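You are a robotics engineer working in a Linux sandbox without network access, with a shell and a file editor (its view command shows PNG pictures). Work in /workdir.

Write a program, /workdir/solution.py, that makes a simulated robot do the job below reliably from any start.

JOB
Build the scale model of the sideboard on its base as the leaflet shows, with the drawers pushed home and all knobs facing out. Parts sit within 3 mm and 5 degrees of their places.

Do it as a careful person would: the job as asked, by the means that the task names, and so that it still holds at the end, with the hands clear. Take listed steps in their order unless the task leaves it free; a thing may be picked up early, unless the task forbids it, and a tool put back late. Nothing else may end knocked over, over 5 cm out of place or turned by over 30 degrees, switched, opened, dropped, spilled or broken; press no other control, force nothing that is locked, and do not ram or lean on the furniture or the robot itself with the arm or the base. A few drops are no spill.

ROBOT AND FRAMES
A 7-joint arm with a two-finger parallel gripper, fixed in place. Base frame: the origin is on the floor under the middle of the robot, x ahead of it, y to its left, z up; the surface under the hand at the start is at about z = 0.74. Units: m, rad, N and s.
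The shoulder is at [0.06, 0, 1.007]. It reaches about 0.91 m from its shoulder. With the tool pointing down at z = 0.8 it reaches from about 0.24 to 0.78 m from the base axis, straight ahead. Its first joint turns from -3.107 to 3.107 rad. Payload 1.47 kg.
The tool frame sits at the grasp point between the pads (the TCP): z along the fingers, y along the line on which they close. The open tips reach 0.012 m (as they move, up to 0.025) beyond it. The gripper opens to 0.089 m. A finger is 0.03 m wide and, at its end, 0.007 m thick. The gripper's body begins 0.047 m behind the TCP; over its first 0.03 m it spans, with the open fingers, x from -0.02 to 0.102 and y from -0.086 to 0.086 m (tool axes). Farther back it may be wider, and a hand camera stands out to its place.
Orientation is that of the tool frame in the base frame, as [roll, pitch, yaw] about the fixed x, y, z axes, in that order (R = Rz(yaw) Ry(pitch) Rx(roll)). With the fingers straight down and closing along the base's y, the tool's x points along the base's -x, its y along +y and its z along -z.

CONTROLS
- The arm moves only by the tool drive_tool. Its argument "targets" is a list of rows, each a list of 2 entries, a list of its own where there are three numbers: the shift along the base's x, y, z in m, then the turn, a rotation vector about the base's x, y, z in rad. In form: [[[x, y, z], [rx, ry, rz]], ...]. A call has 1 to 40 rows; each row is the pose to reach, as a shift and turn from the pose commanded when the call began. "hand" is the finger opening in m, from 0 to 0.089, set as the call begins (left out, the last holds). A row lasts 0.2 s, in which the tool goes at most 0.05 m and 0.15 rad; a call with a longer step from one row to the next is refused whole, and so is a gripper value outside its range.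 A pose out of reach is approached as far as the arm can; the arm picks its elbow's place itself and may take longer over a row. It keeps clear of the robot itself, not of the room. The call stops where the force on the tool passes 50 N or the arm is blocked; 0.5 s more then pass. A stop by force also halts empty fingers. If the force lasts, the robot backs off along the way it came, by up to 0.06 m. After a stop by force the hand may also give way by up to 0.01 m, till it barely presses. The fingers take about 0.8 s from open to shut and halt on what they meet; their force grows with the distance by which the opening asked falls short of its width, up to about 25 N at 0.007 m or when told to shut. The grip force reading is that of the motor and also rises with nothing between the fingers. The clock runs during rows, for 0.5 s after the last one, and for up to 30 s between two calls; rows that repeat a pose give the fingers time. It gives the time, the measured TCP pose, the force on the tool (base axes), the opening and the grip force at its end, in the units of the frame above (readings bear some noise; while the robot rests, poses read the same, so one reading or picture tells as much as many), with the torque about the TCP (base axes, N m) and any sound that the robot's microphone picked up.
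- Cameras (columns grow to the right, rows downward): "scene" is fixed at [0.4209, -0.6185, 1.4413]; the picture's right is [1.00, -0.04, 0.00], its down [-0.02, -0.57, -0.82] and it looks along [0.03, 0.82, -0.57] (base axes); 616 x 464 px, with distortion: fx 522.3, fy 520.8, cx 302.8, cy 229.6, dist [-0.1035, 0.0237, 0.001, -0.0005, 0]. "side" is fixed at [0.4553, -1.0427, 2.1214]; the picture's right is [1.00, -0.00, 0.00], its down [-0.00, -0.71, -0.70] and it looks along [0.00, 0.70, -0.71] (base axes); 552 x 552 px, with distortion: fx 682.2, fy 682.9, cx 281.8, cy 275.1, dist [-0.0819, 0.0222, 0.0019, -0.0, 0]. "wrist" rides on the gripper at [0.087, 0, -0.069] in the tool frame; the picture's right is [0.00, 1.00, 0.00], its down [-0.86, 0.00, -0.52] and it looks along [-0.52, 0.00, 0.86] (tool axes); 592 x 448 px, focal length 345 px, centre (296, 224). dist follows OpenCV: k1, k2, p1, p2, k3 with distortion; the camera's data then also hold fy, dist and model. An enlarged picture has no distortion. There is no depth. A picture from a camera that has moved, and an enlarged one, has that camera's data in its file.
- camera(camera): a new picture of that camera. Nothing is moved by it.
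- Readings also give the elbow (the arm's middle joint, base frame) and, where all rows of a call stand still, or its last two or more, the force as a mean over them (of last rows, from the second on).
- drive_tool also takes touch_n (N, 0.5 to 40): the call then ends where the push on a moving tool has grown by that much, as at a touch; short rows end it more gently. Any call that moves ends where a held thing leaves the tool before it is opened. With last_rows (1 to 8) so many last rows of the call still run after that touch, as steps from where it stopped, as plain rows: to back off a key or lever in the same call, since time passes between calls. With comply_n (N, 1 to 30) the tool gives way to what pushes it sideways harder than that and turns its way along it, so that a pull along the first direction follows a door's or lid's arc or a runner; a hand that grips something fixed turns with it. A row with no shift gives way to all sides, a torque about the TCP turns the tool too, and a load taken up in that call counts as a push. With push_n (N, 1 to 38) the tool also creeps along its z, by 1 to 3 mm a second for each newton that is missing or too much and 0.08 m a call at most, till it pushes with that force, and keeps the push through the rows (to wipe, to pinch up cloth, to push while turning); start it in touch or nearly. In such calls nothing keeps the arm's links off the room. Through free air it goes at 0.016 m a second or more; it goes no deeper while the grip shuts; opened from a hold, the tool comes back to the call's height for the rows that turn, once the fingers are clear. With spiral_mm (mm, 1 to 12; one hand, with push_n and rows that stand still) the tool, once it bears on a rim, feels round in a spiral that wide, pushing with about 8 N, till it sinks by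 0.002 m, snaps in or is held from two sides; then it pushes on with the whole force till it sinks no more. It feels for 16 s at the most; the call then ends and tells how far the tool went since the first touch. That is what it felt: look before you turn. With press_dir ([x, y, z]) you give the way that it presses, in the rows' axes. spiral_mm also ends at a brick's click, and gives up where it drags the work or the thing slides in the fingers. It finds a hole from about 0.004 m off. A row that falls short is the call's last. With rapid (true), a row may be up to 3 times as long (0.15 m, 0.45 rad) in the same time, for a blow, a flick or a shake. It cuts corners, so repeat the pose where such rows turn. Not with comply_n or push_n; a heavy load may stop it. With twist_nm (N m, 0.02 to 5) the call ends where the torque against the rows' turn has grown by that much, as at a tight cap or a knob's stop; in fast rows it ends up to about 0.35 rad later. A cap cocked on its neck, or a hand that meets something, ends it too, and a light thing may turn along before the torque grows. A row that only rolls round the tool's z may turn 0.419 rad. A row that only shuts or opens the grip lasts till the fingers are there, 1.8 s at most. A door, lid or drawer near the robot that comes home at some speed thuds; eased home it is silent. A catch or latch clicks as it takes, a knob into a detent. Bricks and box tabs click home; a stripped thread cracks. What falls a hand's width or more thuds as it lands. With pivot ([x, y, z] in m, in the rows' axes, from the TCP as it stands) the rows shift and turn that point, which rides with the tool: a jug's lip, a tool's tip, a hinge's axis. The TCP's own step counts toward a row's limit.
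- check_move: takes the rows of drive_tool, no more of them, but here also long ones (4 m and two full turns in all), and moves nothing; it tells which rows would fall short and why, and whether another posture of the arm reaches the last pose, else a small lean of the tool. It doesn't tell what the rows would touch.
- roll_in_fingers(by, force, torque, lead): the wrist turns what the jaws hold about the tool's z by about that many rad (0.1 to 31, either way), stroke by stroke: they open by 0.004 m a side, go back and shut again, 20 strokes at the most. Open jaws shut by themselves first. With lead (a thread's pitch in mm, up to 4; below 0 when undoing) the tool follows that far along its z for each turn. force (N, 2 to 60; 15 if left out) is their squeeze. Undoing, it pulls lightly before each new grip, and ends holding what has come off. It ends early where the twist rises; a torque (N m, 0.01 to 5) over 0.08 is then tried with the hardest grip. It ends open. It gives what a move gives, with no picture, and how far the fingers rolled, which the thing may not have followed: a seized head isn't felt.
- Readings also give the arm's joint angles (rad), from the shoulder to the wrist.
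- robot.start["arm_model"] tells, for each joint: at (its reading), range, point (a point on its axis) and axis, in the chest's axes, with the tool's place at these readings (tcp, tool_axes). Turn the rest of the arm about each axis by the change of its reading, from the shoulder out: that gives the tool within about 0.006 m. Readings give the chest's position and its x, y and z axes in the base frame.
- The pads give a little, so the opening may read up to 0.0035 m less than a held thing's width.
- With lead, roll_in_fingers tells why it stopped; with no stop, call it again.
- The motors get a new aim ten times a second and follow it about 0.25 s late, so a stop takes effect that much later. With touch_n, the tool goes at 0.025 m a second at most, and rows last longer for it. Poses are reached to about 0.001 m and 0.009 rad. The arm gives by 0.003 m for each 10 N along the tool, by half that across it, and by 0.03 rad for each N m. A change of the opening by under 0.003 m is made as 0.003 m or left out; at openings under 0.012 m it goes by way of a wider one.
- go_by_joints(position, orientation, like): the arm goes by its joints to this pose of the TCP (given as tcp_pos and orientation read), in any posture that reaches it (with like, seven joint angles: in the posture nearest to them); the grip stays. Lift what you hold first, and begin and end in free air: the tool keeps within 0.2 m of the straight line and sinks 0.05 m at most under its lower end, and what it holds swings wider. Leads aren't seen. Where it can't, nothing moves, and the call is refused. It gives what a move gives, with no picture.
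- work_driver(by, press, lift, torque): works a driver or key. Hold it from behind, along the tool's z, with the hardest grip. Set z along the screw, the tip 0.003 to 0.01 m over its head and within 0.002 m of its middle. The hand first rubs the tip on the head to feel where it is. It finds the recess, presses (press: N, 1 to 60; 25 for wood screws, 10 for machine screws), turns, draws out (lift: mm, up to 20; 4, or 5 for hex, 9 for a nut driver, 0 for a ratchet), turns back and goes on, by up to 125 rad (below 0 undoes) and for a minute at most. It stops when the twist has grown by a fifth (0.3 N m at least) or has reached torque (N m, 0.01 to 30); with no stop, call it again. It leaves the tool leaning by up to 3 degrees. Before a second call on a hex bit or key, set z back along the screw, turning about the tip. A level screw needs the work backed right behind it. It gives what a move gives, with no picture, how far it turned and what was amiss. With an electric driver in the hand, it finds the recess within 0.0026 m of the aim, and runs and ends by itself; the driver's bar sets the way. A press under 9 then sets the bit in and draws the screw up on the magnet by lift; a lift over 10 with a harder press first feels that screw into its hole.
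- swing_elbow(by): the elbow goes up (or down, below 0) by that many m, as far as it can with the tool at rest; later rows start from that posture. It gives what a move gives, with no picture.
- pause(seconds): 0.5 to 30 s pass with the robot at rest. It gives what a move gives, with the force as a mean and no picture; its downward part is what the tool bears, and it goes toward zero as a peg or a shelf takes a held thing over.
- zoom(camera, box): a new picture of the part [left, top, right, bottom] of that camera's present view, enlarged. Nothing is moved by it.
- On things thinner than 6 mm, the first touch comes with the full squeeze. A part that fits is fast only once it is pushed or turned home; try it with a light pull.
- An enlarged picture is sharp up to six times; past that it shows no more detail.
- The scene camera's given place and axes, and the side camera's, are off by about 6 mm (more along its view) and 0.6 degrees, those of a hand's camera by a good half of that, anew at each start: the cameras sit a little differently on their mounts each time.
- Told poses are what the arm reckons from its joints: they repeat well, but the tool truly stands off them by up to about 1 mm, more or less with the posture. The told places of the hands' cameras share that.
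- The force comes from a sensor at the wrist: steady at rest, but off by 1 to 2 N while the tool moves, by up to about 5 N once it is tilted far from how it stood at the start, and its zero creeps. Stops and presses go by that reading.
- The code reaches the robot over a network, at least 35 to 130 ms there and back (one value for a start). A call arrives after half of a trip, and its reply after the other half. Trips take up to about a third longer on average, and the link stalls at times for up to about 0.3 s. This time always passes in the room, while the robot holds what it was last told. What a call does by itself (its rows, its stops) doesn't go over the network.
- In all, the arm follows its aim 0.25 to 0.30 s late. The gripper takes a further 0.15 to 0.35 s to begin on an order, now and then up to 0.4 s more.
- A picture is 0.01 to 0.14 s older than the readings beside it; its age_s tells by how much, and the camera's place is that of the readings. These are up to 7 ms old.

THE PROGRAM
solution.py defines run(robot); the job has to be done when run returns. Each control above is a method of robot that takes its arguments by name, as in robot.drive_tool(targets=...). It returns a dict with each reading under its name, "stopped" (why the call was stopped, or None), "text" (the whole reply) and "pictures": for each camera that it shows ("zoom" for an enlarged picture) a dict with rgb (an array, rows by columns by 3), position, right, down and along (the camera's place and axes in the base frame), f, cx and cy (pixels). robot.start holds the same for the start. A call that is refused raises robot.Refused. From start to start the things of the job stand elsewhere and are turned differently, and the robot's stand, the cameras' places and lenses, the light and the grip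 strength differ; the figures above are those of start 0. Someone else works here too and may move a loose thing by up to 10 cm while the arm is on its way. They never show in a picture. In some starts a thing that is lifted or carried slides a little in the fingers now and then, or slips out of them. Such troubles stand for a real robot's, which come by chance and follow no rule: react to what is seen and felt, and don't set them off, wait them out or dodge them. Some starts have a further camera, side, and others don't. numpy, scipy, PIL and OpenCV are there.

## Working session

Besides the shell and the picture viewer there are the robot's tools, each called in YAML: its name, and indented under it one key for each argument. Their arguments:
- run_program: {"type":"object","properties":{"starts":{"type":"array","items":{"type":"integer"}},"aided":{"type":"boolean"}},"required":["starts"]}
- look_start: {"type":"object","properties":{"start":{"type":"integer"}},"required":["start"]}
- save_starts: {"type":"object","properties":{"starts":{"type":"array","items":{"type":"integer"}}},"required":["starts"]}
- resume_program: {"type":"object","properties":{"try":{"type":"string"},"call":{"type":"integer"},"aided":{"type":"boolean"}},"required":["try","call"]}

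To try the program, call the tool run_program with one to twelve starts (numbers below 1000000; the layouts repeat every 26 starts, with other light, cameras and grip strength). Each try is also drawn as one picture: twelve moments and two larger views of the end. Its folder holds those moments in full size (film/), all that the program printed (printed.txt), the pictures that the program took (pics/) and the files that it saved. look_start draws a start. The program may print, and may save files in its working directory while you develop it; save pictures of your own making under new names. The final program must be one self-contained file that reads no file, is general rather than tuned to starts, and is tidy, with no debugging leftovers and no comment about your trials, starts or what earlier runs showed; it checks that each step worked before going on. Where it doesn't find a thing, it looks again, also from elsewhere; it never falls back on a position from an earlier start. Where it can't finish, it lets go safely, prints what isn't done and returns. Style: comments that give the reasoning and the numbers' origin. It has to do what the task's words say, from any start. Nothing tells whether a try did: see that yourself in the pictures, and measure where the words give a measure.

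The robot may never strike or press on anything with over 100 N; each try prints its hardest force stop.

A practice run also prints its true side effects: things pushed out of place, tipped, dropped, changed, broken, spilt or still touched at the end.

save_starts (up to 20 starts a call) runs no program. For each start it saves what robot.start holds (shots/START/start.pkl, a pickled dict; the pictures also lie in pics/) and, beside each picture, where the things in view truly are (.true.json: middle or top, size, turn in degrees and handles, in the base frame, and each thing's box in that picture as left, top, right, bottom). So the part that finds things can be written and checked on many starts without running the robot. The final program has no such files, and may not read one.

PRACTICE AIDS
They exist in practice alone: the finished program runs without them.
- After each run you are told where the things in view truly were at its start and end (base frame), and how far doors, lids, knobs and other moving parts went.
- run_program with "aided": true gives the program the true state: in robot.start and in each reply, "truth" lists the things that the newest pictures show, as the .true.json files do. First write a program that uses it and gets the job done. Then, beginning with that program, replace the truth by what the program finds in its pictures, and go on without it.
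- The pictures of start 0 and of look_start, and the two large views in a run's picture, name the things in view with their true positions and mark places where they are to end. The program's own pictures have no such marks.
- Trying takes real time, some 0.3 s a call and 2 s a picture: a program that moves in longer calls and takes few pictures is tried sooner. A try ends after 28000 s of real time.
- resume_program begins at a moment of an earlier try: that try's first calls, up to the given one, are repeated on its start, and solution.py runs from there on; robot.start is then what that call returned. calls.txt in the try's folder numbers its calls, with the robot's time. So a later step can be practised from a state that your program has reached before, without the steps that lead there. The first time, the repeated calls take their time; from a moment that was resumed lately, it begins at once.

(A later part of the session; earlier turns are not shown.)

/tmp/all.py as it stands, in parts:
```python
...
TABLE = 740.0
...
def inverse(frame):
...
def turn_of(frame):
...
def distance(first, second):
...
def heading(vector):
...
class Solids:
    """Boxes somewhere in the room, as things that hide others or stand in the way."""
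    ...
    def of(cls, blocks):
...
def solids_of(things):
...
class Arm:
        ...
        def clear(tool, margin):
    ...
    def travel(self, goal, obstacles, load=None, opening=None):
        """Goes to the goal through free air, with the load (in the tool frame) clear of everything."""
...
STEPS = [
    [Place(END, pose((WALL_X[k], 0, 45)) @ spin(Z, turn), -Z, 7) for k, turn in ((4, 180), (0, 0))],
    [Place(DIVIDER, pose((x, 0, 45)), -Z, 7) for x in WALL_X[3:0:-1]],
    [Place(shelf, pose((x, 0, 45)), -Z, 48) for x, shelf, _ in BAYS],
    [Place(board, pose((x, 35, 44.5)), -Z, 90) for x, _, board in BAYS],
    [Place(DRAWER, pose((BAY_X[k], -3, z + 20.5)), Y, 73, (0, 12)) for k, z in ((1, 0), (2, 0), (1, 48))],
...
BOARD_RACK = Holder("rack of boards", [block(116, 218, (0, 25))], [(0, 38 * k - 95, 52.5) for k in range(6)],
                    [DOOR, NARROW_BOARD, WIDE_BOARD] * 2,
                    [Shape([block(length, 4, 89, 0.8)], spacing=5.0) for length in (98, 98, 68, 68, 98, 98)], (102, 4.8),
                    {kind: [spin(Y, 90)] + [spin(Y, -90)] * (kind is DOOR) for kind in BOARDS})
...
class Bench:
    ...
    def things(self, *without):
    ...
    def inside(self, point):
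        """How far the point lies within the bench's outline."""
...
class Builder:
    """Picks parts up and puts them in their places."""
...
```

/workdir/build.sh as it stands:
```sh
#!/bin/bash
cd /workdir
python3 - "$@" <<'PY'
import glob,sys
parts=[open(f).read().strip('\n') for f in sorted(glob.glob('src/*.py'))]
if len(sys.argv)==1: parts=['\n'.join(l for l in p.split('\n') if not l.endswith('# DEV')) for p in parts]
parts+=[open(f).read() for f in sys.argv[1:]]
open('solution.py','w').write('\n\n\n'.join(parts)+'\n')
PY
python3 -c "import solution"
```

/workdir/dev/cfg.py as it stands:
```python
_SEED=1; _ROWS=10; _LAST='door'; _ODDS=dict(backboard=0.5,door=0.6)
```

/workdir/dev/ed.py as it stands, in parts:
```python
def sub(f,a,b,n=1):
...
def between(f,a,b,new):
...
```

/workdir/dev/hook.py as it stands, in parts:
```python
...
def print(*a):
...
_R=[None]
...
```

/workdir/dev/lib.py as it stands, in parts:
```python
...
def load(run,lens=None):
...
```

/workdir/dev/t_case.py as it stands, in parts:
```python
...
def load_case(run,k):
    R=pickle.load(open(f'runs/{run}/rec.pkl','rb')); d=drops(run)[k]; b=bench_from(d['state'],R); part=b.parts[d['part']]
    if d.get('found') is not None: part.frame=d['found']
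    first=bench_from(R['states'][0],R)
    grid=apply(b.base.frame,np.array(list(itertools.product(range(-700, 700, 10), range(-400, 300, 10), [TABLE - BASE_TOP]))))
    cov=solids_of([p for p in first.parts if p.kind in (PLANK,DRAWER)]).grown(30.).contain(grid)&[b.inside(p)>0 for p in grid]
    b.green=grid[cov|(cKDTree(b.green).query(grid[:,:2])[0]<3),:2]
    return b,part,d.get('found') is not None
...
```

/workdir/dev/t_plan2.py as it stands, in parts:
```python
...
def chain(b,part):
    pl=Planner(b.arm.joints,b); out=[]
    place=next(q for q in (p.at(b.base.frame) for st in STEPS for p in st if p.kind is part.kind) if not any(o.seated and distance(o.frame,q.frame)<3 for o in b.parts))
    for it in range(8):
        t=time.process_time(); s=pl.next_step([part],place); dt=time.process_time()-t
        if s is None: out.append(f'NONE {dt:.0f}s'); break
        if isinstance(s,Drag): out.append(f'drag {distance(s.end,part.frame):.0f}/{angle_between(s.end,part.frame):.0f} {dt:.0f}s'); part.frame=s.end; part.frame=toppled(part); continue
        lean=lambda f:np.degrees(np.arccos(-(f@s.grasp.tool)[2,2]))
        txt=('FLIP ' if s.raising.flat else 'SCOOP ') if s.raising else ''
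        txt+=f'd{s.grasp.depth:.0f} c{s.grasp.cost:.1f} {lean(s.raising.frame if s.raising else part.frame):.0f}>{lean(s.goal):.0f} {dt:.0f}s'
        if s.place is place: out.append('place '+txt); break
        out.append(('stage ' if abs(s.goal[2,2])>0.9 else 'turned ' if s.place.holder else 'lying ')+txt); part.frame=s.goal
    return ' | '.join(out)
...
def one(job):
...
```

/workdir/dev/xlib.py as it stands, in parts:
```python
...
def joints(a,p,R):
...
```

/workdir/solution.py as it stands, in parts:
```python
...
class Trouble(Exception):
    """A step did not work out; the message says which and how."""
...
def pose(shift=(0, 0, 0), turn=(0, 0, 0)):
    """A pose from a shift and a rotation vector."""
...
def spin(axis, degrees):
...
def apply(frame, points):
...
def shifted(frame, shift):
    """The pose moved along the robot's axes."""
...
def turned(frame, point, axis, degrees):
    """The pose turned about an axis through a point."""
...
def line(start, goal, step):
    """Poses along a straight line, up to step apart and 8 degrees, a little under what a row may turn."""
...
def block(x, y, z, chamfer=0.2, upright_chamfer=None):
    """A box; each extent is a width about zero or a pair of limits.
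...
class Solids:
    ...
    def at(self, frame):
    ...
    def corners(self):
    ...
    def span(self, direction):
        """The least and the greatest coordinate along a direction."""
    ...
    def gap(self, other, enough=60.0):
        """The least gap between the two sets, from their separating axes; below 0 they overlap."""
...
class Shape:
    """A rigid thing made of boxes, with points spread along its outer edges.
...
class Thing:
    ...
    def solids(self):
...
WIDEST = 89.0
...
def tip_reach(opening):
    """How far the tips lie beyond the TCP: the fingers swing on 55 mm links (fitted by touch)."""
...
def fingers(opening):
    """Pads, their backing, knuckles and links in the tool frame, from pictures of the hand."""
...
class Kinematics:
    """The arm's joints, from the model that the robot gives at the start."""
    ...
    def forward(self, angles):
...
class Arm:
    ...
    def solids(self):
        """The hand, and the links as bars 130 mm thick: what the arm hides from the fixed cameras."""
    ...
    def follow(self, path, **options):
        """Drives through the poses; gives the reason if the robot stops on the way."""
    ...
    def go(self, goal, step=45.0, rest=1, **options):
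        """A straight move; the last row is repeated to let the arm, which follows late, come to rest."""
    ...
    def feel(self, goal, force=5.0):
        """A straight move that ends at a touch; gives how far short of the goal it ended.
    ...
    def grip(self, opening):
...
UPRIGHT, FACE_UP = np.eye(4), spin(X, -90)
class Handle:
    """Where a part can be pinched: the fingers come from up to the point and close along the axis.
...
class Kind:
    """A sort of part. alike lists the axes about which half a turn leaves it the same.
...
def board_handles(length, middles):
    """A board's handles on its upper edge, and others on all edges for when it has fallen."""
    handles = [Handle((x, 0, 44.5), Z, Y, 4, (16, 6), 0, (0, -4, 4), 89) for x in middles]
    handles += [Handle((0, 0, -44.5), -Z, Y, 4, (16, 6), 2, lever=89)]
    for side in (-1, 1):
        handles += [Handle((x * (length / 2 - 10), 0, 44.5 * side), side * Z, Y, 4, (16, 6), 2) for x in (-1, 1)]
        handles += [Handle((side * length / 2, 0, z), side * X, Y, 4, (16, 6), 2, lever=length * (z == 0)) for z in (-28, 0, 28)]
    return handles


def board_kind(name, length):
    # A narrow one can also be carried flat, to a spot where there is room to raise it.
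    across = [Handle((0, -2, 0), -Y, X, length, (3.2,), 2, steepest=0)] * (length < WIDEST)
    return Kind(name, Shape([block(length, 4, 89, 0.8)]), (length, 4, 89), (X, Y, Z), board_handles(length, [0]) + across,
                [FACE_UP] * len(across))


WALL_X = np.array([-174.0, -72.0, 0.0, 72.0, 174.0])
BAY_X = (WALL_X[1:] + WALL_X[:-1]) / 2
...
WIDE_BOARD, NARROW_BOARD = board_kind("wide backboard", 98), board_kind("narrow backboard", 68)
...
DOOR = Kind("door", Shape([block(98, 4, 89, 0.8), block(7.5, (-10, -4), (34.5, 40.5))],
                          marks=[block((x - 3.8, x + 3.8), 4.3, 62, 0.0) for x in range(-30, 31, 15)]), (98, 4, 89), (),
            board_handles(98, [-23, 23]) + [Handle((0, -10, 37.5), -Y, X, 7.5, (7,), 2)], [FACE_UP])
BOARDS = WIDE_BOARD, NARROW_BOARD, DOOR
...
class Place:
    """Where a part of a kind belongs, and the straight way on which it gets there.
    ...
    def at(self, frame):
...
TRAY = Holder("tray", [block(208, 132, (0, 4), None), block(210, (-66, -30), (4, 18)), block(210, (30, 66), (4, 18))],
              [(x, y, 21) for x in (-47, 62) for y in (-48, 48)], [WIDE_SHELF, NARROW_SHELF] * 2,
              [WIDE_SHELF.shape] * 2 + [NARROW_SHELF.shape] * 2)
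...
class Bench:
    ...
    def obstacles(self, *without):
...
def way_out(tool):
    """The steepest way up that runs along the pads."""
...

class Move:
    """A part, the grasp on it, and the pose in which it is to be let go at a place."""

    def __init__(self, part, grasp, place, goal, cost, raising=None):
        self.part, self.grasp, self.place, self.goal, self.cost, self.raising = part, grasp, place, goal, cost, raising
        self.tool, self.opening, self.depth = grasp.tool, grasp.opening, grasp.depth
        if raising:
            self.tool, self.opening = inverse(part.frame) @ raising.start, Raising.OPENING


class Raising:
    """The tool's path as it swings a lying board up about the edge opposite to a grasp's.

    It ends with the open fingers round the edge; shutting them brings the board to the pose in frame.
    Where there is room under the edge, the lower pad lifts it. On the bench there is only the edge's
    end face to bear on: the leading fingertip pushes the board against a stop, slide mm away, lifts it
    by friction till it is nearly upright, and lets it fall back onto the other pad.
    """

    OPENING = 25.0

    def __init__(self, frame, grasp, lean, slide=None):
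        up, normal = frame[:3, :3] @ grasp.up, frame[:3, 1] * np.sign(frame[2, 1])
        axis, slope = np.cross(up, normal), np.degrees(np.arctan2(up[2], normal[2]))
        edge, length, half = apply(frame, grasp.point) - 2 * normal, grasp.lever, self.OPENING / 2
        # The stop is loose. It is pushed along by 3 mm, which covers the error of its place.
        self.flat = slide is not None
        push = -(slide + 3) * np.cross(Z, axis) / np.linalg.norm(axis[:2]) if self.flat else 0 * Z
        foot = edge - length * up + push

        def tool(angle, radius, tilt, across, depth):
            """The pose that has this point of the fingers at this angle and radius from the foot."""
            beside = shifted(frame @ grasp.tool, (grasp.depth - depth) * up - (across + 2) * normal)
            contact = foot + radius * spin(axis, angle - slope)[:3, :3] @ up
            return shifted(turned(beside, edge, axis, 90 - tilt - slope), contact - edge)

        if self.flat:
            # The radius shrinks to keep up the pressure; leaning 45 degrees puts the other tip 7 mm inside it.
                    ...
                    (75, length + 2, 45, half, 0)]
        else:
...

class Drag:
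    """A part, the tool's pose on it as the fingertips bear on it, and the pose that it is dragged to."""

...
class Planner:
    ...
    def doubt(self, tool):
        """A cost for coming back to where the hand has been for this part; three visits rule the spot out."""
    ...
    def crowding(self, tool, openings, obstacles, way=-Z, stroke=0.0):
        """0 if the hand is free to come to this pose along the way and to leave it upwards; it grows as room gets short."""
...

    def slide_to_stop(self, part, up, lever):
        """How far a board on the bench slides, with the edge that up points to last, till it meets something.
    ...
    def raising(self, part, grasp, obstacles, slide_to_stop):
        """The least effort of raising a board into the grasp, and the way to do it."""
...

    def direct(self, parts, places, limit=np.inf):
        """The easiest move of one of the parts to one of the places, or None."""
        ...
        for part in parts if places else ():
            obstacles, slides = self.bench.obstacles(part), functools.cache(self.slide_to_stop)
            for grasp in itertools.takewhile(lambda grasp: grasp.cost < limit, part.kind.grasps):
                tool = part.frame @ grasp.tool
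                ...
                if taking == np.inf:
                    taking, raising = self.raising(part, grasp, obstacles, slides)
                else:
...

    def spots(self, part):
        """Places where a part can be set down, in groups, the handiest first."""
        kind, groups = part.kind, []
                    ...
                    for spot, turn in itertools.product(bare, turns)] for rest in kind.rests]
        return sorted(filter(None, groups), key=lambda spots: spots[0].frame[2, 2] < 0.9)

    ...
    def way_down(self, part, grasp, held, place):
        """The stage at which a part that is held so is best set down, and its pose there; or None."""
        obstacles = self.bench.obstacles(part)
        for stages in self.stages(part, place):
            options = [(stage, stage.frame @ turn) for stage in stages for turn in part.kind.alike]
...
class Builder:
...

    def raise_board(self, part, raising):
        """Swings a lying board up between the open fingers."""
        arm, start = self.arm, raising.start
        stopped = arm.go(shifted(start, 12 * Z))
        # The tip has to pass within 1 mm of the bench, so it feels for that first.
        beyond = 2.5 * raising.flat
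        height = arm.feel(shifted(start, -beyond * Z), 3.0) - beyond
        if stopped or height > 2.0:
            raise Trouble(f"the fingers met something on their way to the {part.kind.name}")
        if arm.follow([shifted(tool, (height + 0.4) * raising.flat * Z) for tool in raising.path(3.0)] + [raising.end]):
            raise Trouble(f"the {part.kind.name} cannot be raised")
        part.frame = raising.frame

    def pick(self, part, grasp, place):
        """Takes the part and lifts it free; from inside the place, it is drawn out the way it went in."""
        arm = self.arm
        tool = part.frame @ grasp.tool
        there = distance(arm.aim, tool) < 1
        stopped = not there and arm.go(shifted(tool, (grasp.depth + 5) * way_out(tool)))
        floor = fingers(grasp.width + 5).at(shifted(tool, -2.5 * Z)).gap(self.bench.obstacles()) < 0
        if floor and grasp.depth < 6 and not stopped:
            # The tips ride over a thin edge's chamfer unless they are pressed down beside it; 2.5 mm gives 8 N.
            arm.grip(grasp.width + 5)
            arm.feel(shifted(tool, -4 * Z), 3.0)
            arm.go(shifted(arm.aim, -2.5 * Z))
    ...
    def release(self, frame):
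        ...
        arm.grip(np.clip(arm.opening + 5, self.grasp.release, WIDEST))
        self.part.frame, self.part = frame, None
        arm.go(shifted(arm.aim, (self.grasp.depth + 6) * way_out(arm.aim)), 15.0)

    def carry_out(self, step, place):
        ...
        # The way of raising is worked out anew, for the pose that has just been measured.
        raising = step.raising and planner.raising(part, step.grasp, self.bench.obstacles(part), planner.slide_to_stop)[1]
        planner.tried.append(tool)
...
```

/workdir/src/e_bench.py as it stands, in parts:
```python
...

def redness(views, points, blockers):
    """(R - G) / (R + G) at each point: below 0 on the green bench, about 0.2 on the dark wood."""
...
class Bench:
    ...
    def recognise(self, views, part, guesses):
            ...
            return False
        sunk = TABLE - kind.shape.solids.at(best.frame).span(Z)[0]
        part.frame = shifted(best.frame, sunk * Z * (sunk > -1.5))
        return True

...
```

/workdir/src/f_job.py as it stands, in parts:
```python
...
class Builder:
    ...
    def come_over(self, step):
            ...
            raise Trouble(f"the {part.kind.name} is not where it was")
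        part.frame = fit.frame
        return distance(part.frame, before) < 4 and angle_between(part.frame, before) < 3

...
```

```bash
cd /workdir && cp -r src /tmp/src_v8 && cat dev/ed.py && cat > /tmp/e.py <<'E'
from dev.ed import *
between(F,'class Raising:','class Drag:','''class Raising:
    """The tool's path as the lower pad lifts a lying board's edge and swings it up about the opposite one.

    The tool leans by so many degrees, and its tip passes so far under the edge. The path ends with
    the open fingers round the edge; shutting them brings the board to the pose in frame.
    """

    OPENING = 25.0

    def __init__(self, frame, grasp, lean, under):
        up, normal = frame[:3, :3] @ grasp.up, frame[:3, 1] * np.sign(frame[2, 1])
        axis, slope = np.cross(up, normal), np.degrees(np.arctan2(up[2], normal[2]))
        edge, play = apply(frame, grasp.point) - 2 * normal, self.OPENING / 2 - 2
        foot, swing = edge - grasp.lever * up, 90 - lean - slope
        touch = turned(shifted(frame @ grasp.tool, (grasp.depth - under) * up + play * normal), edge, axis, swing)
        # The rest of the swing comes from shutting the fingers.
        lift = max(0.0, swing - np.degrees(play / (grasp.lever - grasp.depth / 2)))
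        self.frame = turned(frame, foot, axis, swing)
        self.start = shifted(touch, 12 * up * (1, 1, 0))
        self.corners = [self.start] + [shifted(touch, turned(pose(edge), foot, axis, angle)[:3, 3] - edge)
                                       for angle in np.linspace(0, lift, 4)] + [self.frame @ grasp.tool]


''')
between(F,'    def slide_to_stop(','    def direct(','''    def raising(self, part, grasp, obstacles):
        """The least effort of raising a board into the grasp, and the way to do it."""
        up, best = part.frame[:3, :3] @ grasp.up, (np.inf, None)
        # The edge may be up to 7 degrees below the board's foot, and the foot 25 degrees off level.
        if not grasp.lever or not -0.12 < up[2] < 0.75 or abs(np.cross(up, part.frame[:3, 1])[2]) > 0.42:
            return best
        # Leaning less than 45 degrees, the pad would push the board away. Under a door on its knob there is room for 4 mm.
        for cost, lean, under in ((2.0, 55, 10), (2.3, 45, 10), (3.0, 50, 6), (4.0, 45, 3.5)):
            way = Raising(part.frame, grasp, lean, under)
            effort = 0.0 if part.kind.body.solids.at(way.frame).gap(obstacles) > -4 else np.inf
            for tool in way.corners:
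                if cost + effort < best[0]:
                    effort = max(effort, self.crowding(tool, (Raising.OPENING,), obstacles))
            if cost + effort < best[0]:
                effort += max(map(self.joints.strain, way.corners[::5])) + self.doubt(way.start)
                best = min(best, (cost + effort, way), key=lambda option: option[0])
        return best

''')
sub(F,'''            obstacles, slides = self.bench.obstacles(part), functools.cache(self.slide_to_stop)
''','''            obstacles = self.bench.obstacles(part)
''')
sub(F,'self.raising(part, grasp, obstacles, slides)','self.raising(part, grasp, obstacles)')
sub(F,'planner.raising(part, step.grasp, self.bench.obstacles(part), planner.slide_to_stop)[1]','planner.raising(part, step.grasp, self.bench.obstacles(part))[1]')
sub(F,'''    def spots(self, part):
''','''    def ledges(self, part):
        """Places on top of the racks at which a lying board's upper edge juts out, with its middle 12 mm inside the rim."""
        places = []
        for rack, turn in itertools.product(self.bench.holders, (0, 90, 180, 270)):
            top = rack.shape.solids.at(spin(Z, -turn))
            for x, face in itertools.product({0, 50 - top.span(X)[1], top.span(X)[1] - 50}, (0, 180)):
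                frame = rack.frame @ spin(Z, turn) @ pose((x, top.span(Y)[1] - 12, top.span(Z)[1] + 2)) @ spin(Y, face) @ FACE_UP
                if rack.kind is not TRAY and part.shape.solids.at(frame).gap(self.bench.obstacles(part, rack)) > 5:
                    places.append(Place(part.kind, frame, -Z, 8, holder=rack, bare=True))
        return places

    def spots(self, part):
''')
sub(F,'''        return sorted(filter(None, groups), key''','''        groups += [self.ledges(part)] if kind in BOARDS else []
        return sorted(filter(None, groups), key''')
between(F,'    def raise_board(','    def pick(','''    def raise_board(self, part, raising):
        """Swings a lying board up between the open fingers."""
        arm = self.arm
        if arm.go(shifted(raising.start, 12 * Z)) or arm.feel(raising.start, 3.0) > 1.0:
            raise Trouble(f"the fingers met something on their way to the {part.kind.name}")
        if arm.follow([tool for leg in itertools.pairwise(raising.corners) for tool in line(*leg, 3.0)] + raising.corners[-1:]):
            raise Trouble(f"the {part.kind.name} cannot be raised")
        part.frame = raising.frame

    def straddle(self, tool):
        """Brings the fingers, from above, round a board that is as wide as they open; gives the pose they reach.

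        One finger goes down beside its edge first and pushes it along by 2 mm. That puts the other
        edge just where the second finger comes down, which its chamfer then lets pass.
        """
        arm, side, down = self.arm, tool[:3, 1], tool[:3, 2]
        ahead = shifted(rolled(tool, 1, -5), 3 * side)
        arm.go(shifted(ahead, -10 * down))
        tool = shifted(tool, (1.6 - arm.feel(shifted(ahead, 2 * down), 3.0)) * down - 2 * side)
        arm.follow(line(arm.aim, rolled(tool, 1, -5), 1.5) + [rolled(tool, 1, angle) for angle in (-5, -4, -3, -2, -1, 0, 0)])
        return tool

''')
sub(F,'''        stopped = not there and arm.go(shifted(tool, (grasp.depth + 5) * way_out(tool)))
''','''        stopped = not there and arm.go(shifted(tool, (grasp.depth + 5) * way_out(tool)))
        if grasp.width == WIDEST and not stopped:
            tool, there = self.straddle(tool), True
''')
sub(F,'''            arm.grip(grasp.width + 5)
''','''            arm.grip(min(grasp.width + 5, WIDEST))
''')
sub(F,'''        self.part.frame, self.part = frame, None
''','''        if self.grasp.width == WIDEST:
            # It stays wedged in the open fingers. Rolling the outer one down past the rack's rim gives it 1 mm of play.
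            side = max((-1, 1), key=lambda side: fingers(WIDEST).at(shifted(rolled(arm.aim, side, 11), 4 * Z)).gap(self.bench.obstacles(self.part)))
            arm.follow([rolled(arm.aim, side, angle) for angle in (*range(12), 11)], touch_n=10.0)
        self.part.frame, self.part = frame, None
''')
sub(F,'''class Move:''','''def rolled(tool, side, degrees):
    """The wide open hand turned about the fingertip on one side, so that the other one goes down."""
    return turned(tool, apply(tool, (0, side * WIDEST / 2, tip_reach(WIDEST))), tool[:3, 0], -side * degrees)


class Move:''')
sub(D,'''lever=length * (z == 0)) for z in (-28, 0, 28)]
''','''lever=length) for z in (-28, 0, 28)]
        # Where no finger gets under it, it is carried by two opposite edges to a rack's rim.
        for axis, width in ((X, length), (Z, 89))[length > WIDEST:]:
            handles += [Handle((0, 2 * side, 0), side * Y, axis, width, (depth,), cost + (width == WIDEST), steepest=steepest)
                        for depth, cost, steepest in ((8, 2, 18), (3.2, 3, 0))]
''')
between(D,'def board_kind(','WALL_X =','''def board_kind(name, length):
    return Kind(name, Shape([block(length, 4, 89, 0.8)]), (length, 4, 89), (X, Y, Z), board_handles(length, [0]))


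''')
sub(D,'''X, 7.5, (7,), 2)], [FACE_UP])''','''X, 7.5, (7,), 2)])''')
E
PYTHONPATH=. python3 /tmp/e.py && sed -i "s/_trace(Builder,'raise_board'.*/_trace(Builder,'raise_board',lambda s,p,r:'tilt %.0f z %.0f lean %.0f tool %s'%(np.degrees(np.arccos(abs(p.frame[2,1]))),p.frame[2,3],np.degrees(np.arccos(-r.start[2,2])),np.round(s.arm.joints.polar(r.start))))/" dev/hook.py && sed -i "s/txt=('FLIP ' if s.raising.flat else 'SCOOP ') if s.raising else ''/txt='SCOOP ' if s.raising else ''/; s/txt+=f'd{s.grasp.depth:.0f}/txt+=f'w{s.grasp.width:.0f} d{s.grasp.depth:.0f}/; s/'turned ' if s.place.holder else/'ledge ' if s.place.holder and s.place.slack>9 else 'turned ' if s.place.holder else/" dev/t_plan2.py && ./build.sh && head -20 dev/state.py && dev/py -c "
from solution import *
t=pose((0,0,800))@spin(X,180)
for s in (1,-1): print(apply(rolled(t,s,10),[(0,s*44.5,tip_reach(89)),(0,-s*44.5,tip_reach(89))]).round(1))
print(len(WIDE_BOARD.grasps),len(DOOR.grasps),len(NARROW_BOARD.grasps))"
```

```text
def sub(f,a,b,n=1):
    s=open(f).read(); assert s.count(a)>=1,(f,a); open(f,'w').write(s.replace(a,b,n))
def between(f,a,b,new):
    s=open(f).read(); i=s.index(a); j=s.index(b,i) if b else len(s); open(f,'w').write(s[:i]+new+s[j:])
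A,B,C,D,E_,F=['src/'+n+'.py' for n in ('a_geom','b_vision','c_arm','d_kit','e_bench','f_job')]
from dev.rec import *
class FakeArm: pass
def bench_from(st,R):
    b=Bench.__new__(Bench); b.arm=FakeArm(); b.arm.joints=Kinematics(R['start']); b.cameras=[]
    b.green,b.top=st['green'],st['top']; b.fixtures=[]; b.holders=[]; b.parts=[]
    for n,f in st['fixtures']:
        g=globals()[n]
        if isinstance(g,Holder): b.holders.append(Part(g,f))
        else: b.fixtures.append(Thing(g,f))
    b.base=b.fixtures[0]
    for n,f,*r in st['parts']:
        p=Part(globals()[n],f); p.seated=r[-1]; b.parts.append(p)
    return b
[[  0.  -44.5 787.2]
 [  0.   43.1 771.7]]
[[  0.   44.5 787.2]
 [  0.  -43.1 771.7]]
712 771 748
```

```bash
cd /workdir && cat > /tmp/e.py <<'E'
from dev.ed import *
sub(E_,'''def redness(''','''def levelled(kind, frame):
    """The pose, but level if a board lies nearly so, and on the bench if it nearly touches: a fit is less exact than that."""
    if kind in BOARDS and abs(frame[2, 1]) > np.cos(np.radians(2.5)):
        frame = turned(frame, frame[:3, 3], np.cross(frame[:3, 1], Z) * frame[2, 1], np.degrees(1))
    sunk = TABLE - kind.shape.solids.at(frame).span(Z)[0]
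    return shifted(frame, sunk * Z * (sunk > -1.5))


def redness(''')
sub(E_,'''        sunk = TABLE - kind.shape.solids.at(best.frame).span(Z)[0]
        part.frame = shifted(best.frame, sunk * Z * (sunk > -1.5))
''','''        part.frame = levelled(kind, best.frame)
''')
sub(F,'''        part.frame = fit.frame
        return distance(part.frame, before) < 4''','''        part.frame = levelled(part.kind, fit.frame)
        return distance(part.frame, before) < 4''')
sub('dev/t_case.py',"part.frame=d['found']","part.frame=levelled(part.kind,d['found'])")
E
PYTHONPATH=. python3 /tmp/e.py && ./build.sh && cat > dev/cases.txt <<'E'
030_start54:0 030_start55:4,6 030_start57:2 030_start58:0,3 030_start59:1,2 031_start35:4 031_start64:0 035_start114:0 038_start135:0,1,3 038_start136:0,2,7 038_start137:0,1,3 038_start138:3,5,11,13 038_start140:2,3,6
E
time dev/py -m dev.t_case $(cat dev/cases.txt)
```

```text
030_start54:0 narrow backboard z742 up [ 0.  1. -0.]: ledge w89 d3 c4.0 0>0 23s | place SCOOP w4 d16 c0.0 45>0 0s
030_start55:4 door z757 up [0.  1.  0.1]: place SCOOP w4 d16 c0.0 45>0 1s
030_start55:6 door z754 up [-0.    1.    0.06]: NONE 41s
030_start57:2 narrow backboard z757 up [-0.01 -0.95  0.32]: stage SCOOP w4 d16 c3.5 42>60 1s | place w4 d16 c0.0 0>0 0s
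030_start58:0 wide backboard z742 up [-0. -1. -0.]: NONE 19s
030_start58:3 narrow backboard z782 up [-0.   -1.    0.07]: place SCOOP w4 d16 c0.4 55>8 1s
030_start59:1 narrow backboard z758 up [-0.4   0.92  0.06]: NONE 15s
030_start59:2 narrow backboard z742 up [-0.  1.  0.]: drag 30/0 21s | ledge w68 d3 c3.0 nan>0 18s | place SCOOP w4 d16 c0.0 55>0 0s
031_start35:4 narrow backboard z742 up [-0.  1.  0.]: NONE 15s
031_start64:0 narrow backboard z757 up [-0.43 -0.9   0.01]: place SCOOP w4 d16 c3.5 60>60 1s
035_start114:0 narrow backboard z742 up [-0.  1. -0.]: ledge w68 d3 c3.0 0>0 22s | place SCOOP w4 d16 c0.0 55>0 0s
038_start135:0 wide backboard z805 up [ 0.   -0.23 -0.97]: place w4 d6 c1.0 13>0 0s
038_start135:1 narrow backboard z764 up [0.31 0.95 0.02]: NONE 20s
038_start135:3 narrow backboard z763 up [ 0.31  0.95 -0.  ]: NONE 23s
038_start136:0 wide backboard z759 up [ 0.   -0.93  0.37]: turned SCOOP w4 d16 c3.5 41>30 2s | place w4 d16 c2.2 45>45 0s
038_start136:2 wide backboard z742 up [-0. -1. -0.]: drag 30/0 28s | ledge w89 d3 c4.0 nan>0 22s | place SCOOP w4 d16 c0.0 55>0 1s
038_start136:7 narrow backboard z768 up [-0. -1. -0.]: ledge w89 d3 c4.0 0>0 22s | place SCOOP w4 d16 c0.0 55>0 1s
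038_start137:0 wide backboard z756 up [ 0.   -0.95  0.32]: NONE 14s
038_start137:1 wide backboard z756 up [-0.   -0.95  0.31]: NONE 15s
038_start137:3 narrow backboard z778 up [ 0.   -0.56  0.83]: stage w4 d16 c4.2 54>45 1s | place w4 d16 c0.0 0>0 0s
038_start138:3 door z768 up [-0. -1. -0.]: ledge w8 d7 c2.0 0>0 23s | place SCOOP w4 d16 c0.0 55>0 0s
038_start138:5 door z742 up [ 0. -1. -0.]: stage w8 d7 c3.5 30>60 1s | place w4 d16 c0.0 0>0 0s
038_start138:11 door z747 up [-0.01  0.99  0.1 ]: stage SCOOP w4 d16 c3.5 49>60 1s | place w4 d16 c0.0 0>0 0s
038_start138:13 door z747 up [0.   0.99 0.11]: place SCOOP w4 d16 c2.2 60>45 0s
038_start140:2 narrow backboard z753 up [ 0.01 -0.97 -0.24]: stage SCOOP w4 d16 c1.5 57>30 1s | place w4 d16 c0.0 0>0 0s
038_start140:3 narrow backboard z768 up [-0.  1.  0.]: drag 120/0 24s | ledge w68 d3 c3.0 0>0 23s | place SCOOP w4 d16 c0.0 55>0 0s
038_start140:6 narrow backboard z762 up [ 0.19 -0.93 -0.3 ]: turned SCOOP w4 d16 c3.5 47>30 4s | place w4 d6 c4.0 30>60 0s/workdir/dev/t_plan2.py:11: RuntimeWarning: invalid value encountered in arccos
  lean=lambda f:np.degrees(np.arccos(-(f@s.grasp.tool)[2,2]))

real	3m43.256s
user	6m46.248s
sys	0m0.649s
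```

```bash
cd /workdir && cat > dev/lay.py <<'E'
# ---- dev: lets carried boards fall over at random spots, to exercise the recovery
_RNG=[None]; _COUNT={}; _put=Builder.put; _fill3=Builder.fill
def _lay(self,mode):
    arm,part,bench,P=self.arm,self.part,self.bench,self.planner; rng=_RNG[0]
    obs=bench.obstacles(part); things=solids_of(bench.things(part)); held=self.held; up_p=self.grasp.up
    L=abs(part.kind.size@up_p); rack=[h for h in bench.holders if h.kind is BOARD_RACK][0]
    for _ in range(4000):
        spot=np.r_[bench.green[rng.integers(len(bench.green))],0]; up=spin(Z,rng.uniform(0,360))[:3,0]
        if mode!='flat':
            spot=apply(rack.frame,(rng.uniform(-150,110),rng.uniform(-170,150),0))*(1,1,0)
            if mode=='natural': up=rack.frame[:3,:3]@spin(Z,rng.choice([90,-90])+rng.normal(0,25))[:3,0]
        if not 330<np.linalg.norm(spot[:2]-(60,0))<700 or bench.inside(spot)<70: continue
        flat=Solids.of([block(118,118,(TABLE+1,TABLE+30))]).at(pose(spot)@spin(Z,heading(up)))
        if mode=='flat' and flat.gap(things)<0: continue
        if mode!='flat' and Solids.of([block(90,90,(TABLE+34,TABLE+60))]).at(pose(spot)@spin(Z,heading(up))).gap(things)<0: continue
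        d=spin(np.cross(Z,up),35)[:3,:3]@Z
        for sgn,z in itertools.product(rng.permutation([-1,1]),(3,15,28)):
            foot=spot-up*L/2+(TABLE+z)*Z; n=np.cross(d,np.cross(Z,up))*sgn
            F=np.eye(4); F[:3,:3]=np.c_[d,n,np.cross(d,n)]@np.c_[up_p,Y,np.cross(up_p,Y)].T; F[:3,3]=foot+d*L/2
            t=F@inverse(held)
            if part.shape.solids.at(F).gap(things)>1 and P.effort(t,(4,40),obs)<1 and P.effort(shifted(t,40*d),(40,),obs)<1: break
        else: continue
        arm.travel(shifted(t,40*Z),obs,part.shape.solids.at(held)); arm.go(t,10); arm.grip(24); arm.go(shifted(arm.aim,35*d),10); arm.go(shifted(arm.aim,40*Z))
        self.part=None; part.frame=pose(spot+(TABLE+5)*Z)@pose(turn=turn_of(F))
        print('DROP',part.kind.name,mode); return True
def _put2(self,place,goal):
    part=self.part
    if _RNG[0] is None: _RNG[0]=np.random.default_rng(int(abs(self.bench.base.frame[0,3]))+_SEED)
    name=part.kind.name.split()[0]
    if _sys._getframe(1).f_code.co_name=='carry_out' and not place.cost and self.grasp.width==4 and _COUNT.get(id(part),0)<_TIMES.get(name,0):
        _COUNT[id(part)]=_COUNT.get(id(part),0)+1
        if _lay(self,_MODES[_RNG[0].integers(len(_MODES))]):
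            self.planner.tried.clear(); raise Trouble('dropped %d'%sum(_COUNT.values()))
    _put(self,place,goal)
Builder.put=_put2
def _fill4(self,place):
    try: _fill3(self,place)
    except Trouble as t: raise _R[0].Refused('gave up: %s'%t)
Builder.fill=_fill4
STEPS.pop(4)
E
sed -i 's/    if B\[.lost.\] is not None:/    if B["lost"] is not None:/' dev/resume.py; grep -c "^fill call" runs/036_start13*/log.txt; grep "^fill call" runs/036_start130/log.txt | cut -c1-70 | sed -n 8,12p; dev/py dev/mkresume.py 036_start130 s9; echo "_SEED=1; _NSTEPS=2; _MODES=['flat']; _TIMES=dict(wide=1,narrow=1,door=1)" > dev/cfg.py; ./build.sh dev/hook.py dev/state_blob.py dev/resume.py dev/cfg.py dev/lay.py
```

```text
runs/036_start130/log.txt:20
runs/036_start131/log.txt:20
runs/036_start132/log.txt:20
runs/036_start133/log.txt:20
fill call 226 t=368 cpu=81: ===== narrow shelf lens (4.0 1.3 3.3 | 0.3
fill call 257 t=404 cpu=84: ===== narrow shelf lens (4.0 1.3 3.3 | 0.3
fill call 284 t=437 cpu=87: ===== wide backboard lens (4.0 1.3 3.3 | 0
fill call 309 t=478 cpu=89: ===== wide backboard lens (4.0 1.3 3.3 | 0
fill call 352 t=538 cpu=93: ===== narrow backboard lens (4.0 1.3 3.3 |
resume 036_start130 call 284
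```

resume_program:
  try: "036_start130"
  call: 284

```text
start 130: the program ran to its end; ended at 1278 s after 301 calls; force stops 0; side effects: none; picture: runs/039_start130/film.png
truly, at the start (base frame, m): model end middle [-0.001, 0.512, 0.8], turned -50.0 degrees; model divider middle [-0.03, 0.547, 0.8], turned -50.0 degrees; model divider middle [0.029, 0.476, 0.8], turned -50.0 degrees; model divider middle [0.089, 0.406, 0.8], turned -50.0 degrees; model end middle [0.059, 0.441, 0.8], turned 130.0 degrees; wide model shelf middle [0.105, 0.662, 0.761], turned -65.0 degrees; wide model backboard middle [0.622, 0.127, 0.793], turned -47.0 degrees; narrow model shelf middle [0.151, 0.563, 0.761], turned -65.0 degrees; narrow model backboard middle [0.566, 0.076, 0.793], turned -47.0 degrees; narrow model shelf middle [0.238, 0.603, 0.761], turned -65.0 degrees; narrow model backboard middle [0.594, 0.101, 0.793], turned -47.0 degrees; wide model shelf middle [0.192, 0.702, 0.761], turned -65.0 degrees; wide model backboard middle [0.65, 0.153, 0.793], turned -47.0 degrees; model drawer middle [0.705, -0.038, 0.76], turned -101.0 degrees; model drawer middle [0.824, 0.173, 0.76], turned 14.0 degrees; model drawer middle [0.609, 0.307, 0.76], turned 51.0 degrees
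truly, at the end (base frame, m): model end middle [0.292, 0.465, 0.817], turned -45.0 degrees; model divider middle [0.363, 0.394, 0.817], turned -45.0 degrees; model divider middle [0.414, 0.343, 0.817], turned -45.0 degrees; model divider middle [0.464, 0.292, 0.817], turned -45.0 degrees; model end middle [0.535, 0.221, 0.817], turned 135.0 degrees; wide model shelf middle [0.327, 0.43, 0.817], turned -45.0 degrees; wide model backboard middle [0.622, 0.127, 0.793], turned -47.0 degrees; narrow model shelf middle [0.388, 0.368, 0.817], turned -45.0 degrees; narrow model backboard middle [0.566, 0.076, 0.793], turned -47.0 degrees; narrow model shelf middle [0.439, 0.318, 0.817], turned -45.0 degrees; narrow model backboard middle [0.594, 0.101, 0.793], turned -47.0 degrees; wide model shelf middle [0.501, 0.256, 0.817], turned -45.0 degrees; wide model backboard middle [-0.051, 0.645, 0.754], turned 111.0 degrees; model drawer middle [0.705, -0.038, 0.76], turned -101.0 degrees; model drawer middle [0.824, 0.173, 0.76], turned 14.0 degrees; model drawer middle [0.609, 0.307, 0.76], turned 51.0 degrees
Stopped: gave up: the arm stopped on its way: stopped in row 18: the arm was blocked (arm 
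end t=1278 cpu=398
```

```bash
cd /workdir; grep -v "^    #" runs/039_start130/log.txt | cut -c1-200 | head -70
```

```text
fill call 4 t=438 cpu=1: ===== wide backboard lens (4.0 1.3 3.3 | 0.3 0.1 -0.1)
pick call 7 t=447 cpu=1: wide backboard at (649.1 152.3 793.1 | -0.4 -0.6 132.3) tilt 1 cost 0.00 w 4 d 16 tool [ 14. 608. 846. -62.   0.  -1.]
DROP wide backboard flat
Trying again: dropped 1.
find_again call 19 t=470 cpu=1: wide backboard at (-75.0 632.8 745.0 | 32.4 -16.3 -51.6) spot [-75. 633. 745.]
  recognised [(0.24, 419, [-75.0, 633.0, 745.0]), (0.96, 573, [-52.0, 645.0, 754.0]), (0.96, 573, [-52.0, 645.0, 754.0]), (0.96, 573, [-52.0, 645.0, 754.0])]
  search_near pics [4, 5, 6, 7, 8, 9, 10, 11, 12, 13] True (-51.6 644.9 754.1 | -45.7 -87.3 75.1) cpu=34
unfold call 37 t=495 cpu=34: q=[ 1.3  0.6  0.8  1.4 -0.4  1.3 -2. ]
  review wide shelf 0.87 104
  review wide shelf 0.92 98
  review narrow shelf 0.94 60
  review narrow shelf 0.90 56
  review divider 0.93 471
  review end 0.93 348
  review divider 0.92 472
  review end 0.93 469
  review divider 0.93 474
      call 42 t=541 drive_tool stopped: stopped in row 18: the arm was blocked (arm near the robot's body); the commanded pose is now the measured one F=[-3.2, -1.2, -1.1] w=24.5
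Trying again: the arm stopped on its way: stopped in row 18: the arm was blocked (arm near the robot's body); the commanded pose is now the measured one.
find_again call 44 t=543 cpu=35: wide backboard at (-51.6 644.9 754.1 | -45.7 -87.3 75.1) spot [-52. 645. 754.]
unfold call 48 t=550 cpu=35: q=[ 1.   0.7  0.9  1.4 -0.5  1.4  2.6]
  recognised [(0.97, 579, [-52.0, 645.0, 754.0]), (0.97, 579, [-52.0, 645.0, 754.0]), (0.97, 579, [-52.0, 645.0, 754.0]), (0.97, 579, [-52.0, 645.0, 754.0])]
  search_near pics [17, 18, 19, 20, 21, 22, 23, 24, 25, 26] True (-51.5 644.8 754.2 | -45.7 -87.3 75.0) cpu=70
  review wide shelf 0.89 104
  review wide shelf 0.96 98
  review narrow shelf 0.88 79
  review narrow shelf 0.95 57
  review divider 0.92 471
  review end 0.93 349
  review divider 0.92 472
  review end 0.94 470
  review divider 0.90 474
      call 67 t=615 drive_tool stopped: stopped in row 18: the arm was blocked (arm near the robot's body); the commanded pose is now the measured one F=[-3.0, -1.4, -0.3] w=25.1
Trying again: the arm stopped on its way: stopped in row 18: the arm was blocked (arm near the robot's body); the commanded pose is now the measured one.
find_again call 69 t=617 cpu=71: wide backboard at (-51.5 644.8 754.2 | -45.7 -87.3 75.0) spot [-52. 645. 754.]
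unfold call 69 t=617 cpu=71: q=[ 1.9  1.   0.7  0.6 -1.3  2.2  0.1]
  recognised [(0.97, 586, [-52.0, 645.0, 754.0]), (0.98, 586, [-52.0, 645.0, 754.0]), (0.98, 586, [-52.0, 645.0, 754.0]), (0.98, 586, [-52.0, 645.0, 754.0])]
  search_near pics [30, 31, 32, 33, 34, 35, 36, 37, 38, 39] True (-51.5 644.9 754.1 | -45.8 -87.3 75.1) cpu=107
  review wide shelf 0.90 104
  review wide shelf 0.93 89
  review narrow shelf 0.90 60
  review narrow shelf 0.98 56
  review divider 0.93 471
  review end 0.93 342
  review divider 0.92 472
  review end 0.94 469
  review divider 0.92 474
      call 92 t=685 text: out of reach, approached as far as the arm can: row 17 (row 17: the arm would meet the robot's body; short by 0.011 m and 0.035 rad)
unfold call 92 t=685 cpu=108: q=[ 1.9  1.   0.6  0.6 -1.2  2.   0.2]
      call 95 t=696 drive_tool stopped: stopped in row 9: the arm was blocked (arm near the robot's body); the commanded pose is now the measured one F=[-2.9, -0.4, -0.7] w=25.1
Trying again: the arm stopped on its way: stopped in row 9: the arm was blocked (arm near the robot's body); the commanded pose is now the measured one.
find_again call 97 t=698 cpu=108: wide backboard at (-51.5 644.9 754.1 | -45.8 -87.3 75.1) spot [-52. 645. 754.]
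unfold call 97 t=698 cpu=108: q=[ 1.7  0.6  0.8  0.5 -1.2  2.4  0.3]
  recognised [(0.97, 585, [-51.0, 645.0, 754.0]), (0.97, 585, [-51.0, 645.0, 754.0]), (0.97, 585, [-51.0, 645.0, 754.0]), (0.96, 585, [-51.0, 645.0, 754.0])]
  search_near pics [43, 44, 45, 46, 47, 48, 49, 50, 51, 52] True (-51.4 644.8 754.2 | -45.7 -87.3 75.0) cpu=142
  review wide shelf 0.90 104
  review wide shelf 0.91 98
  review narrow shelf 0.89 79
  review narrow shelf 0.93 56
  review divider 0.93 471
  review end 0.94 345
  review divider 0.93 472
  review end 0.94 469
  review divider 0.91 474
      call 120 t=763 drive_tool stopped: stopped in row 17: the arm was blocked (arm near the robot's body); the commanded pose is now the measured one F=[-4.2, -0.5, -1.8] w=24.8
Trying again: the arm stopped on its way: stopped in row 17: the arm was blocked (arm near the robot's body); the commanded pose is now the measured one.
find_again call 122 t=764 cpu=143: wide backboard at (-51.4 644.8 754.2 | -45.7 -87.3 75.0) spot [-51. 645. 754.]
unfold call 132 t=782 cpu=143: q=[ 0.7  0.4  1.1  2.  -0.7  0.5  0.5]
  recognised [(0.98, 594, [-52.0, 645.0, 754.0]), (0.98, 594, [-52.0, 645.0, 754.0]), (0.98, 594, [-52.0, 645.0, 754.0]), (0.98, 594, [-52.0, 645.0, 754.0])]
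  search_near pics [56, 57, 58, 59, 60, 61, 62, 63, 64, 65] True (-51.5 644.9 754.1 | -45.8 -87.3 75.1) cpu=178
```

View /workdir/runs/039_start130/film.png

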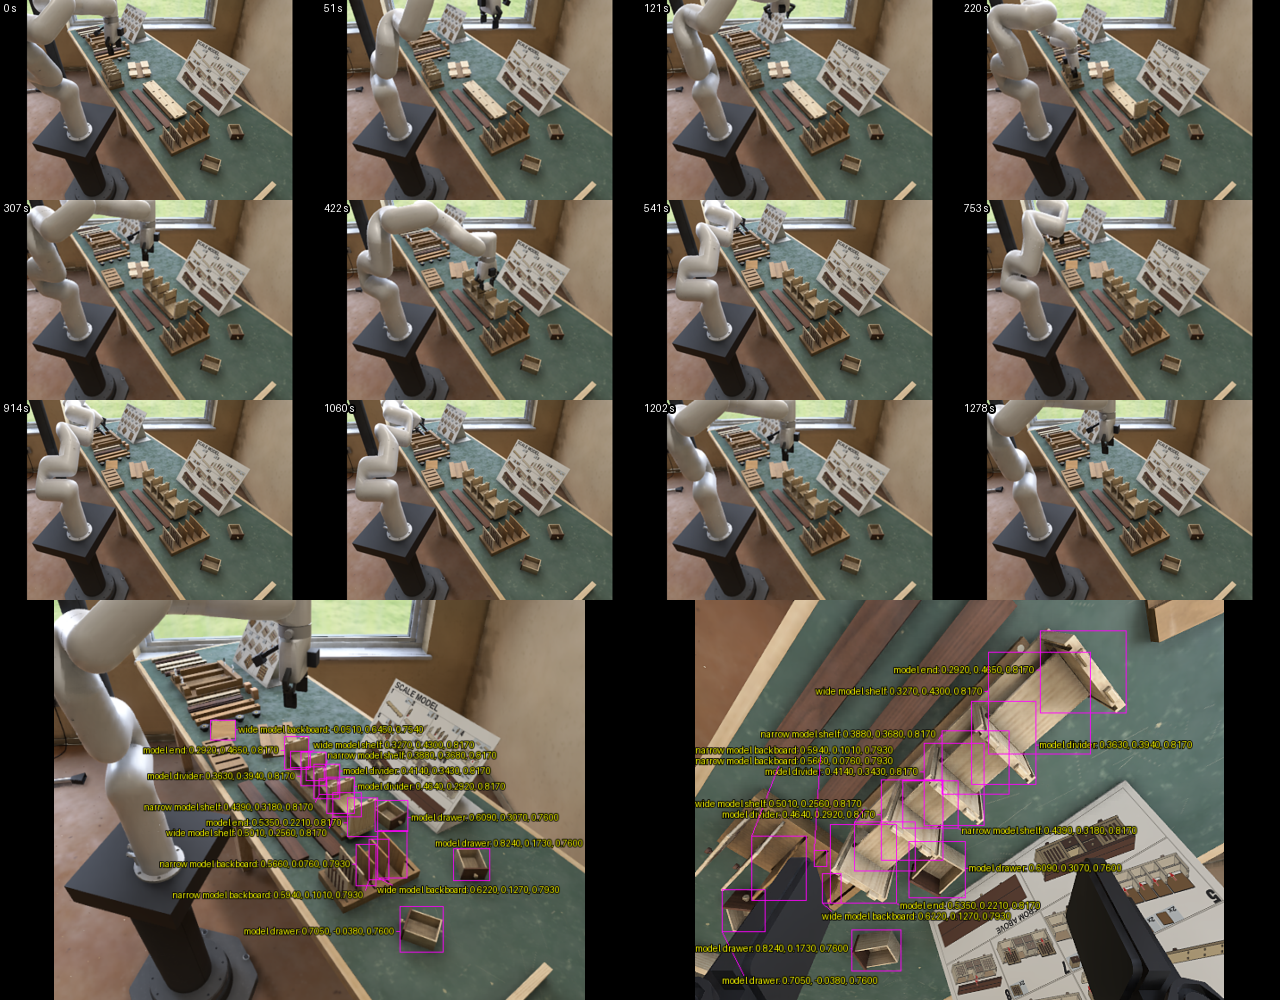

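```bash
cd /workdir && cat dev/calls.py; dev/py -c "
import pickle,numpy as np
R=pickle.load(open('runs/039_start130/rec.pkl','rb'))
for n,name,k,r in R['calls']:
    if 36<=n<=48 or 64<=n<=68 or 90<=n<=96: print(n,name,len(k.get('targets',[])),np.round(r.get('tcp_pos',[0]),3),np.round(r.get('orientation',[0]),2),np.round(r.get('joint angles',[0]),2),np.round(r.get('elbow',[0]),2))
print(R['start']['arm_model']['range'])
"; grep -h -i "robot's body" runs/*/log.txt | cut -c1-150 | sed 's/[0-9.]\+/N/g' | sort | uniq -c; grep -l "robot's body" runs/*/log.txt
```

```text
import pickle,sys,numpy as np
R=pickle.load(open(f'/workdir/runs/{sys.argv[1]}/rec.pkl','rb'))
a,b=int(sys.argv[2]),int(sys.argv[3])
for n,name,k,rep in R['calls']:
    if a<=n<=b and name not in ('zoom','camera'):
        t=k.get('targets')
        print(n,name,{x:y for x,y in k.items() if x!='targets'},len(t) if t else '',np.round(1000*np.array(t[-1][0]),1) if t else '','->',np.round(1000*np.array(rep['tcp_pos']),1),'F',np.round(rep['contact_force'],1),'w %.1f g %.1f'%(1000*rep['gripper_width'],rep['grip_force']),(rep.get('stopped') or '')[:50])
36 zoom 0 [0] [0] [0] [0]
37 zoom 0 [0] [0] [0] [0]
38 drive_tool 7 [-0.102  0.549  1.172] [-3.14  0.   -2.15] [ 1.59  0.65  0.73  0.59 -0.46  1.99 -2.12] [0.02 0.21 1.22]
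39 go_by_joints 0 [0.238 0.489 1.2  ] [ 3.14 -0.    1.22] [ 1.18  0.31  0.07  0.95 -0.02  1.88  0.02] [0.11 0.13 1.27]
40 drive_tool 22 [0.33  0.344 1.036] [3.14 0.   3.13] [ 0.83 -0.14  0.07  2.    0.01  1.29 -2.23] [0.06 0.01 1.3 ]
41 camera 0 [0] [0] [0] [0]
42 drive_tool 28 [-0.052  0.607  1.033] [2.4  0.23 1.81] [ 1.81  0.92  0.61  0.71 -1.15  2.03  0.12] [-0.03  0.24  1.15]
43 camera 0 [0] [0] [0] [0]
44 drive_tool 4 [-0.067  0.593  1.065] [2.4  0.23 1.8 ] [ 1.89  0.96  0.66  0.53 -1.24  2.14  0.06] [-0.05  0.24  1.14]
45 drive_tool 32 [0.012 0.607 0.975] [-3.14  0.   -0.62] [ 1.02  0.66  0.93  1.35 -0.52  1.38  2.56] [0.13 0.2  1.22]
46 camera 0 [0] [0] [0] [0]
47 zoom 0 [0] [0] [0] [0]
48 zoom 0 [0] [0] [0] [0]
64 zoom 0 [0] [0] [0] [0]
65 drive_tool 19 [0.33  0.344 1.036] [-3.14 -0.01  3.13] [ 0.62 -0.14  0.27  1.99  0.04  1.3  -2.26] [0.06 0.02 1.3 ]
66 camera 0 [0] [0] [0] [0]
67 drive_tool 28 [-0.054  0.608  1.035] [2.39 0.22 1.8 ] [ 1.83  0.93  0.59  0.68 -1.15  2.03  0.13] [-0.04  0.24  1.15]
68 camera 0 [0] [0] [0] [0]
90 drive_tool 19 [0.33  0.344 1.035] [ 3.14 -0.    3.13] [ 0.56 -0.15  0.32  2.    0.05  1.28 -2.27] [0.06 0.02 1.3 ]
91 camera 0 [0] [0] [0] [0]
92 drive_tool 28 [-0.067  0.609  1.035] [2.35 0.17 1.76] [ 1.89  0.96  0.56  0.62 -1.18  2.04  0.17] [-0.05  0.24  1.14]
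93 drive_tool 5 [-0.051  0.534  1.195] [2.35 0.17 1.76] [ 1.85  0.92  1.45  0.48 -2.1   2.49 -0.1 ] [-0.06  0.21  1.18]
94 go_by_joints 0 [0.239 0.489 1.199] [-3.14  0.    1.22] [ 1.2   0.32  0.04  0.95 -0.01  1.88  0.  ] [0.11 0.13 1.27]
95 drive_tool 24 [0.008 0.534 1.198] [2.55 0.02 1.5 ] [ 1.72  0.73  0.83  0.48 -1.23  2.31  0.23] [-0.01  0.21  1.2 ]
96 camera 0 [0] [0] [0] [0]
[[-3.05433, 3.05433], [-2.02458, 2.05949], [-3.05433, 3.05433], [-0.05236, 3.15905], [-3.05433, 3.05433], [-1.65806, 3.10669], [-3.05433, 3.05433]]
      2       call N t=N drive_tool stopped: stopped in row N: the arm was blocked (arm near the robot's body); the commanded pose is now the measured o
      5       call N t=N drive_tool stopped: stopped in row N: the arm was blocked (arm near the robot's body); the commanded pose is now the measured on
      2       call N t=N drive_tool stopped: stopped in row N: the arm was blocked (arm near the robot's body); the commanded pose is now the measured one
      1       call N t=N drive_tool stopped: stopped in row N: the arm was blocked (arm near the robot's body); the commanded pose is now the measured one 
      1       call N t=N text: out of reach, approached as far as the arm can: row N (row N: the arm would meet the robot's body; short by N m and 
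      4       call N t=N text: out of reach, approached as far as the arm can: row N (row N: the arm would meet the robot's body; short by N m and N
      1       call N t=N text: out of reach, approached as far as the arm can: row N (row N: the arm would meet the robot's body; short by N m and N ra
      1 Stopped: gave up: the arm stopped on its way: stopped in row N: the arm was blocked (arm near the robot's body); the commanded pose is now the measur
      7 Trying again: the arm stopped on its way: stopped in row N: the arm was blocked (arm near the robot's body); the commanded pose is now the measured o
      2 Trying again: the arm stopped on its way: stopped in row N: the arm was blocked (arm near the robot's body); the commanded pose is now the measured on
runs/014_start31/log.txt
runs/032_start78/log.txt
runs/039_start130/log.txt
```

```bash
cd /workdir && dev/py -c "
import pickle,numpy as np,glob
from solution import *
for run in ('014_start31','032_start78','039_start130'):
    R=pickle.load(open(f'runs/{run}/rec.pkl','rb')); K=Kinematics(R['start'])
    for n,name,k,r in R['calls']:
        if 'robot\'s body' in r.get('text',''):
            t,p,a=K.forward(np.array(r['joint angles']))
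            print(run,n,np.round(r['joint angles'],2),'elbow',p[3].round(),'wrist',p[5].round(),'tcp',t[:3,3].round(),'cam',apply(t,(110,0,-100)).round())
mx=[]
for f in glob.glob('runs/03[4-8]*/rec.pkl'):
    R=pickle.load(open(f,'rb')); K=Kinematics(R['start'])
    for n,name,k,r in R['calls']:
        if name=='drive_tool' and not r['stopped'] and abs(r['joint angles'][0])>1.0:
            t,p,a=K.forward(np.array(r['joint angles'])); mx.append((p[5][0],*p[5][1:],*p[3]))
mx=np.array(sorted(mx)); print(mx[:200:10].round())
" 2>&1 | tail -50; ls runs/039_start130/film | head -20
```

```text
00_0s.png
01_51s.png
02_121s.png
03_220s.png
04_307s.png
05_422s.png
06_541s.png
07_753s.png
08_914s.png
09_1060s.png
10_1202s.png
11_1278s.png
```

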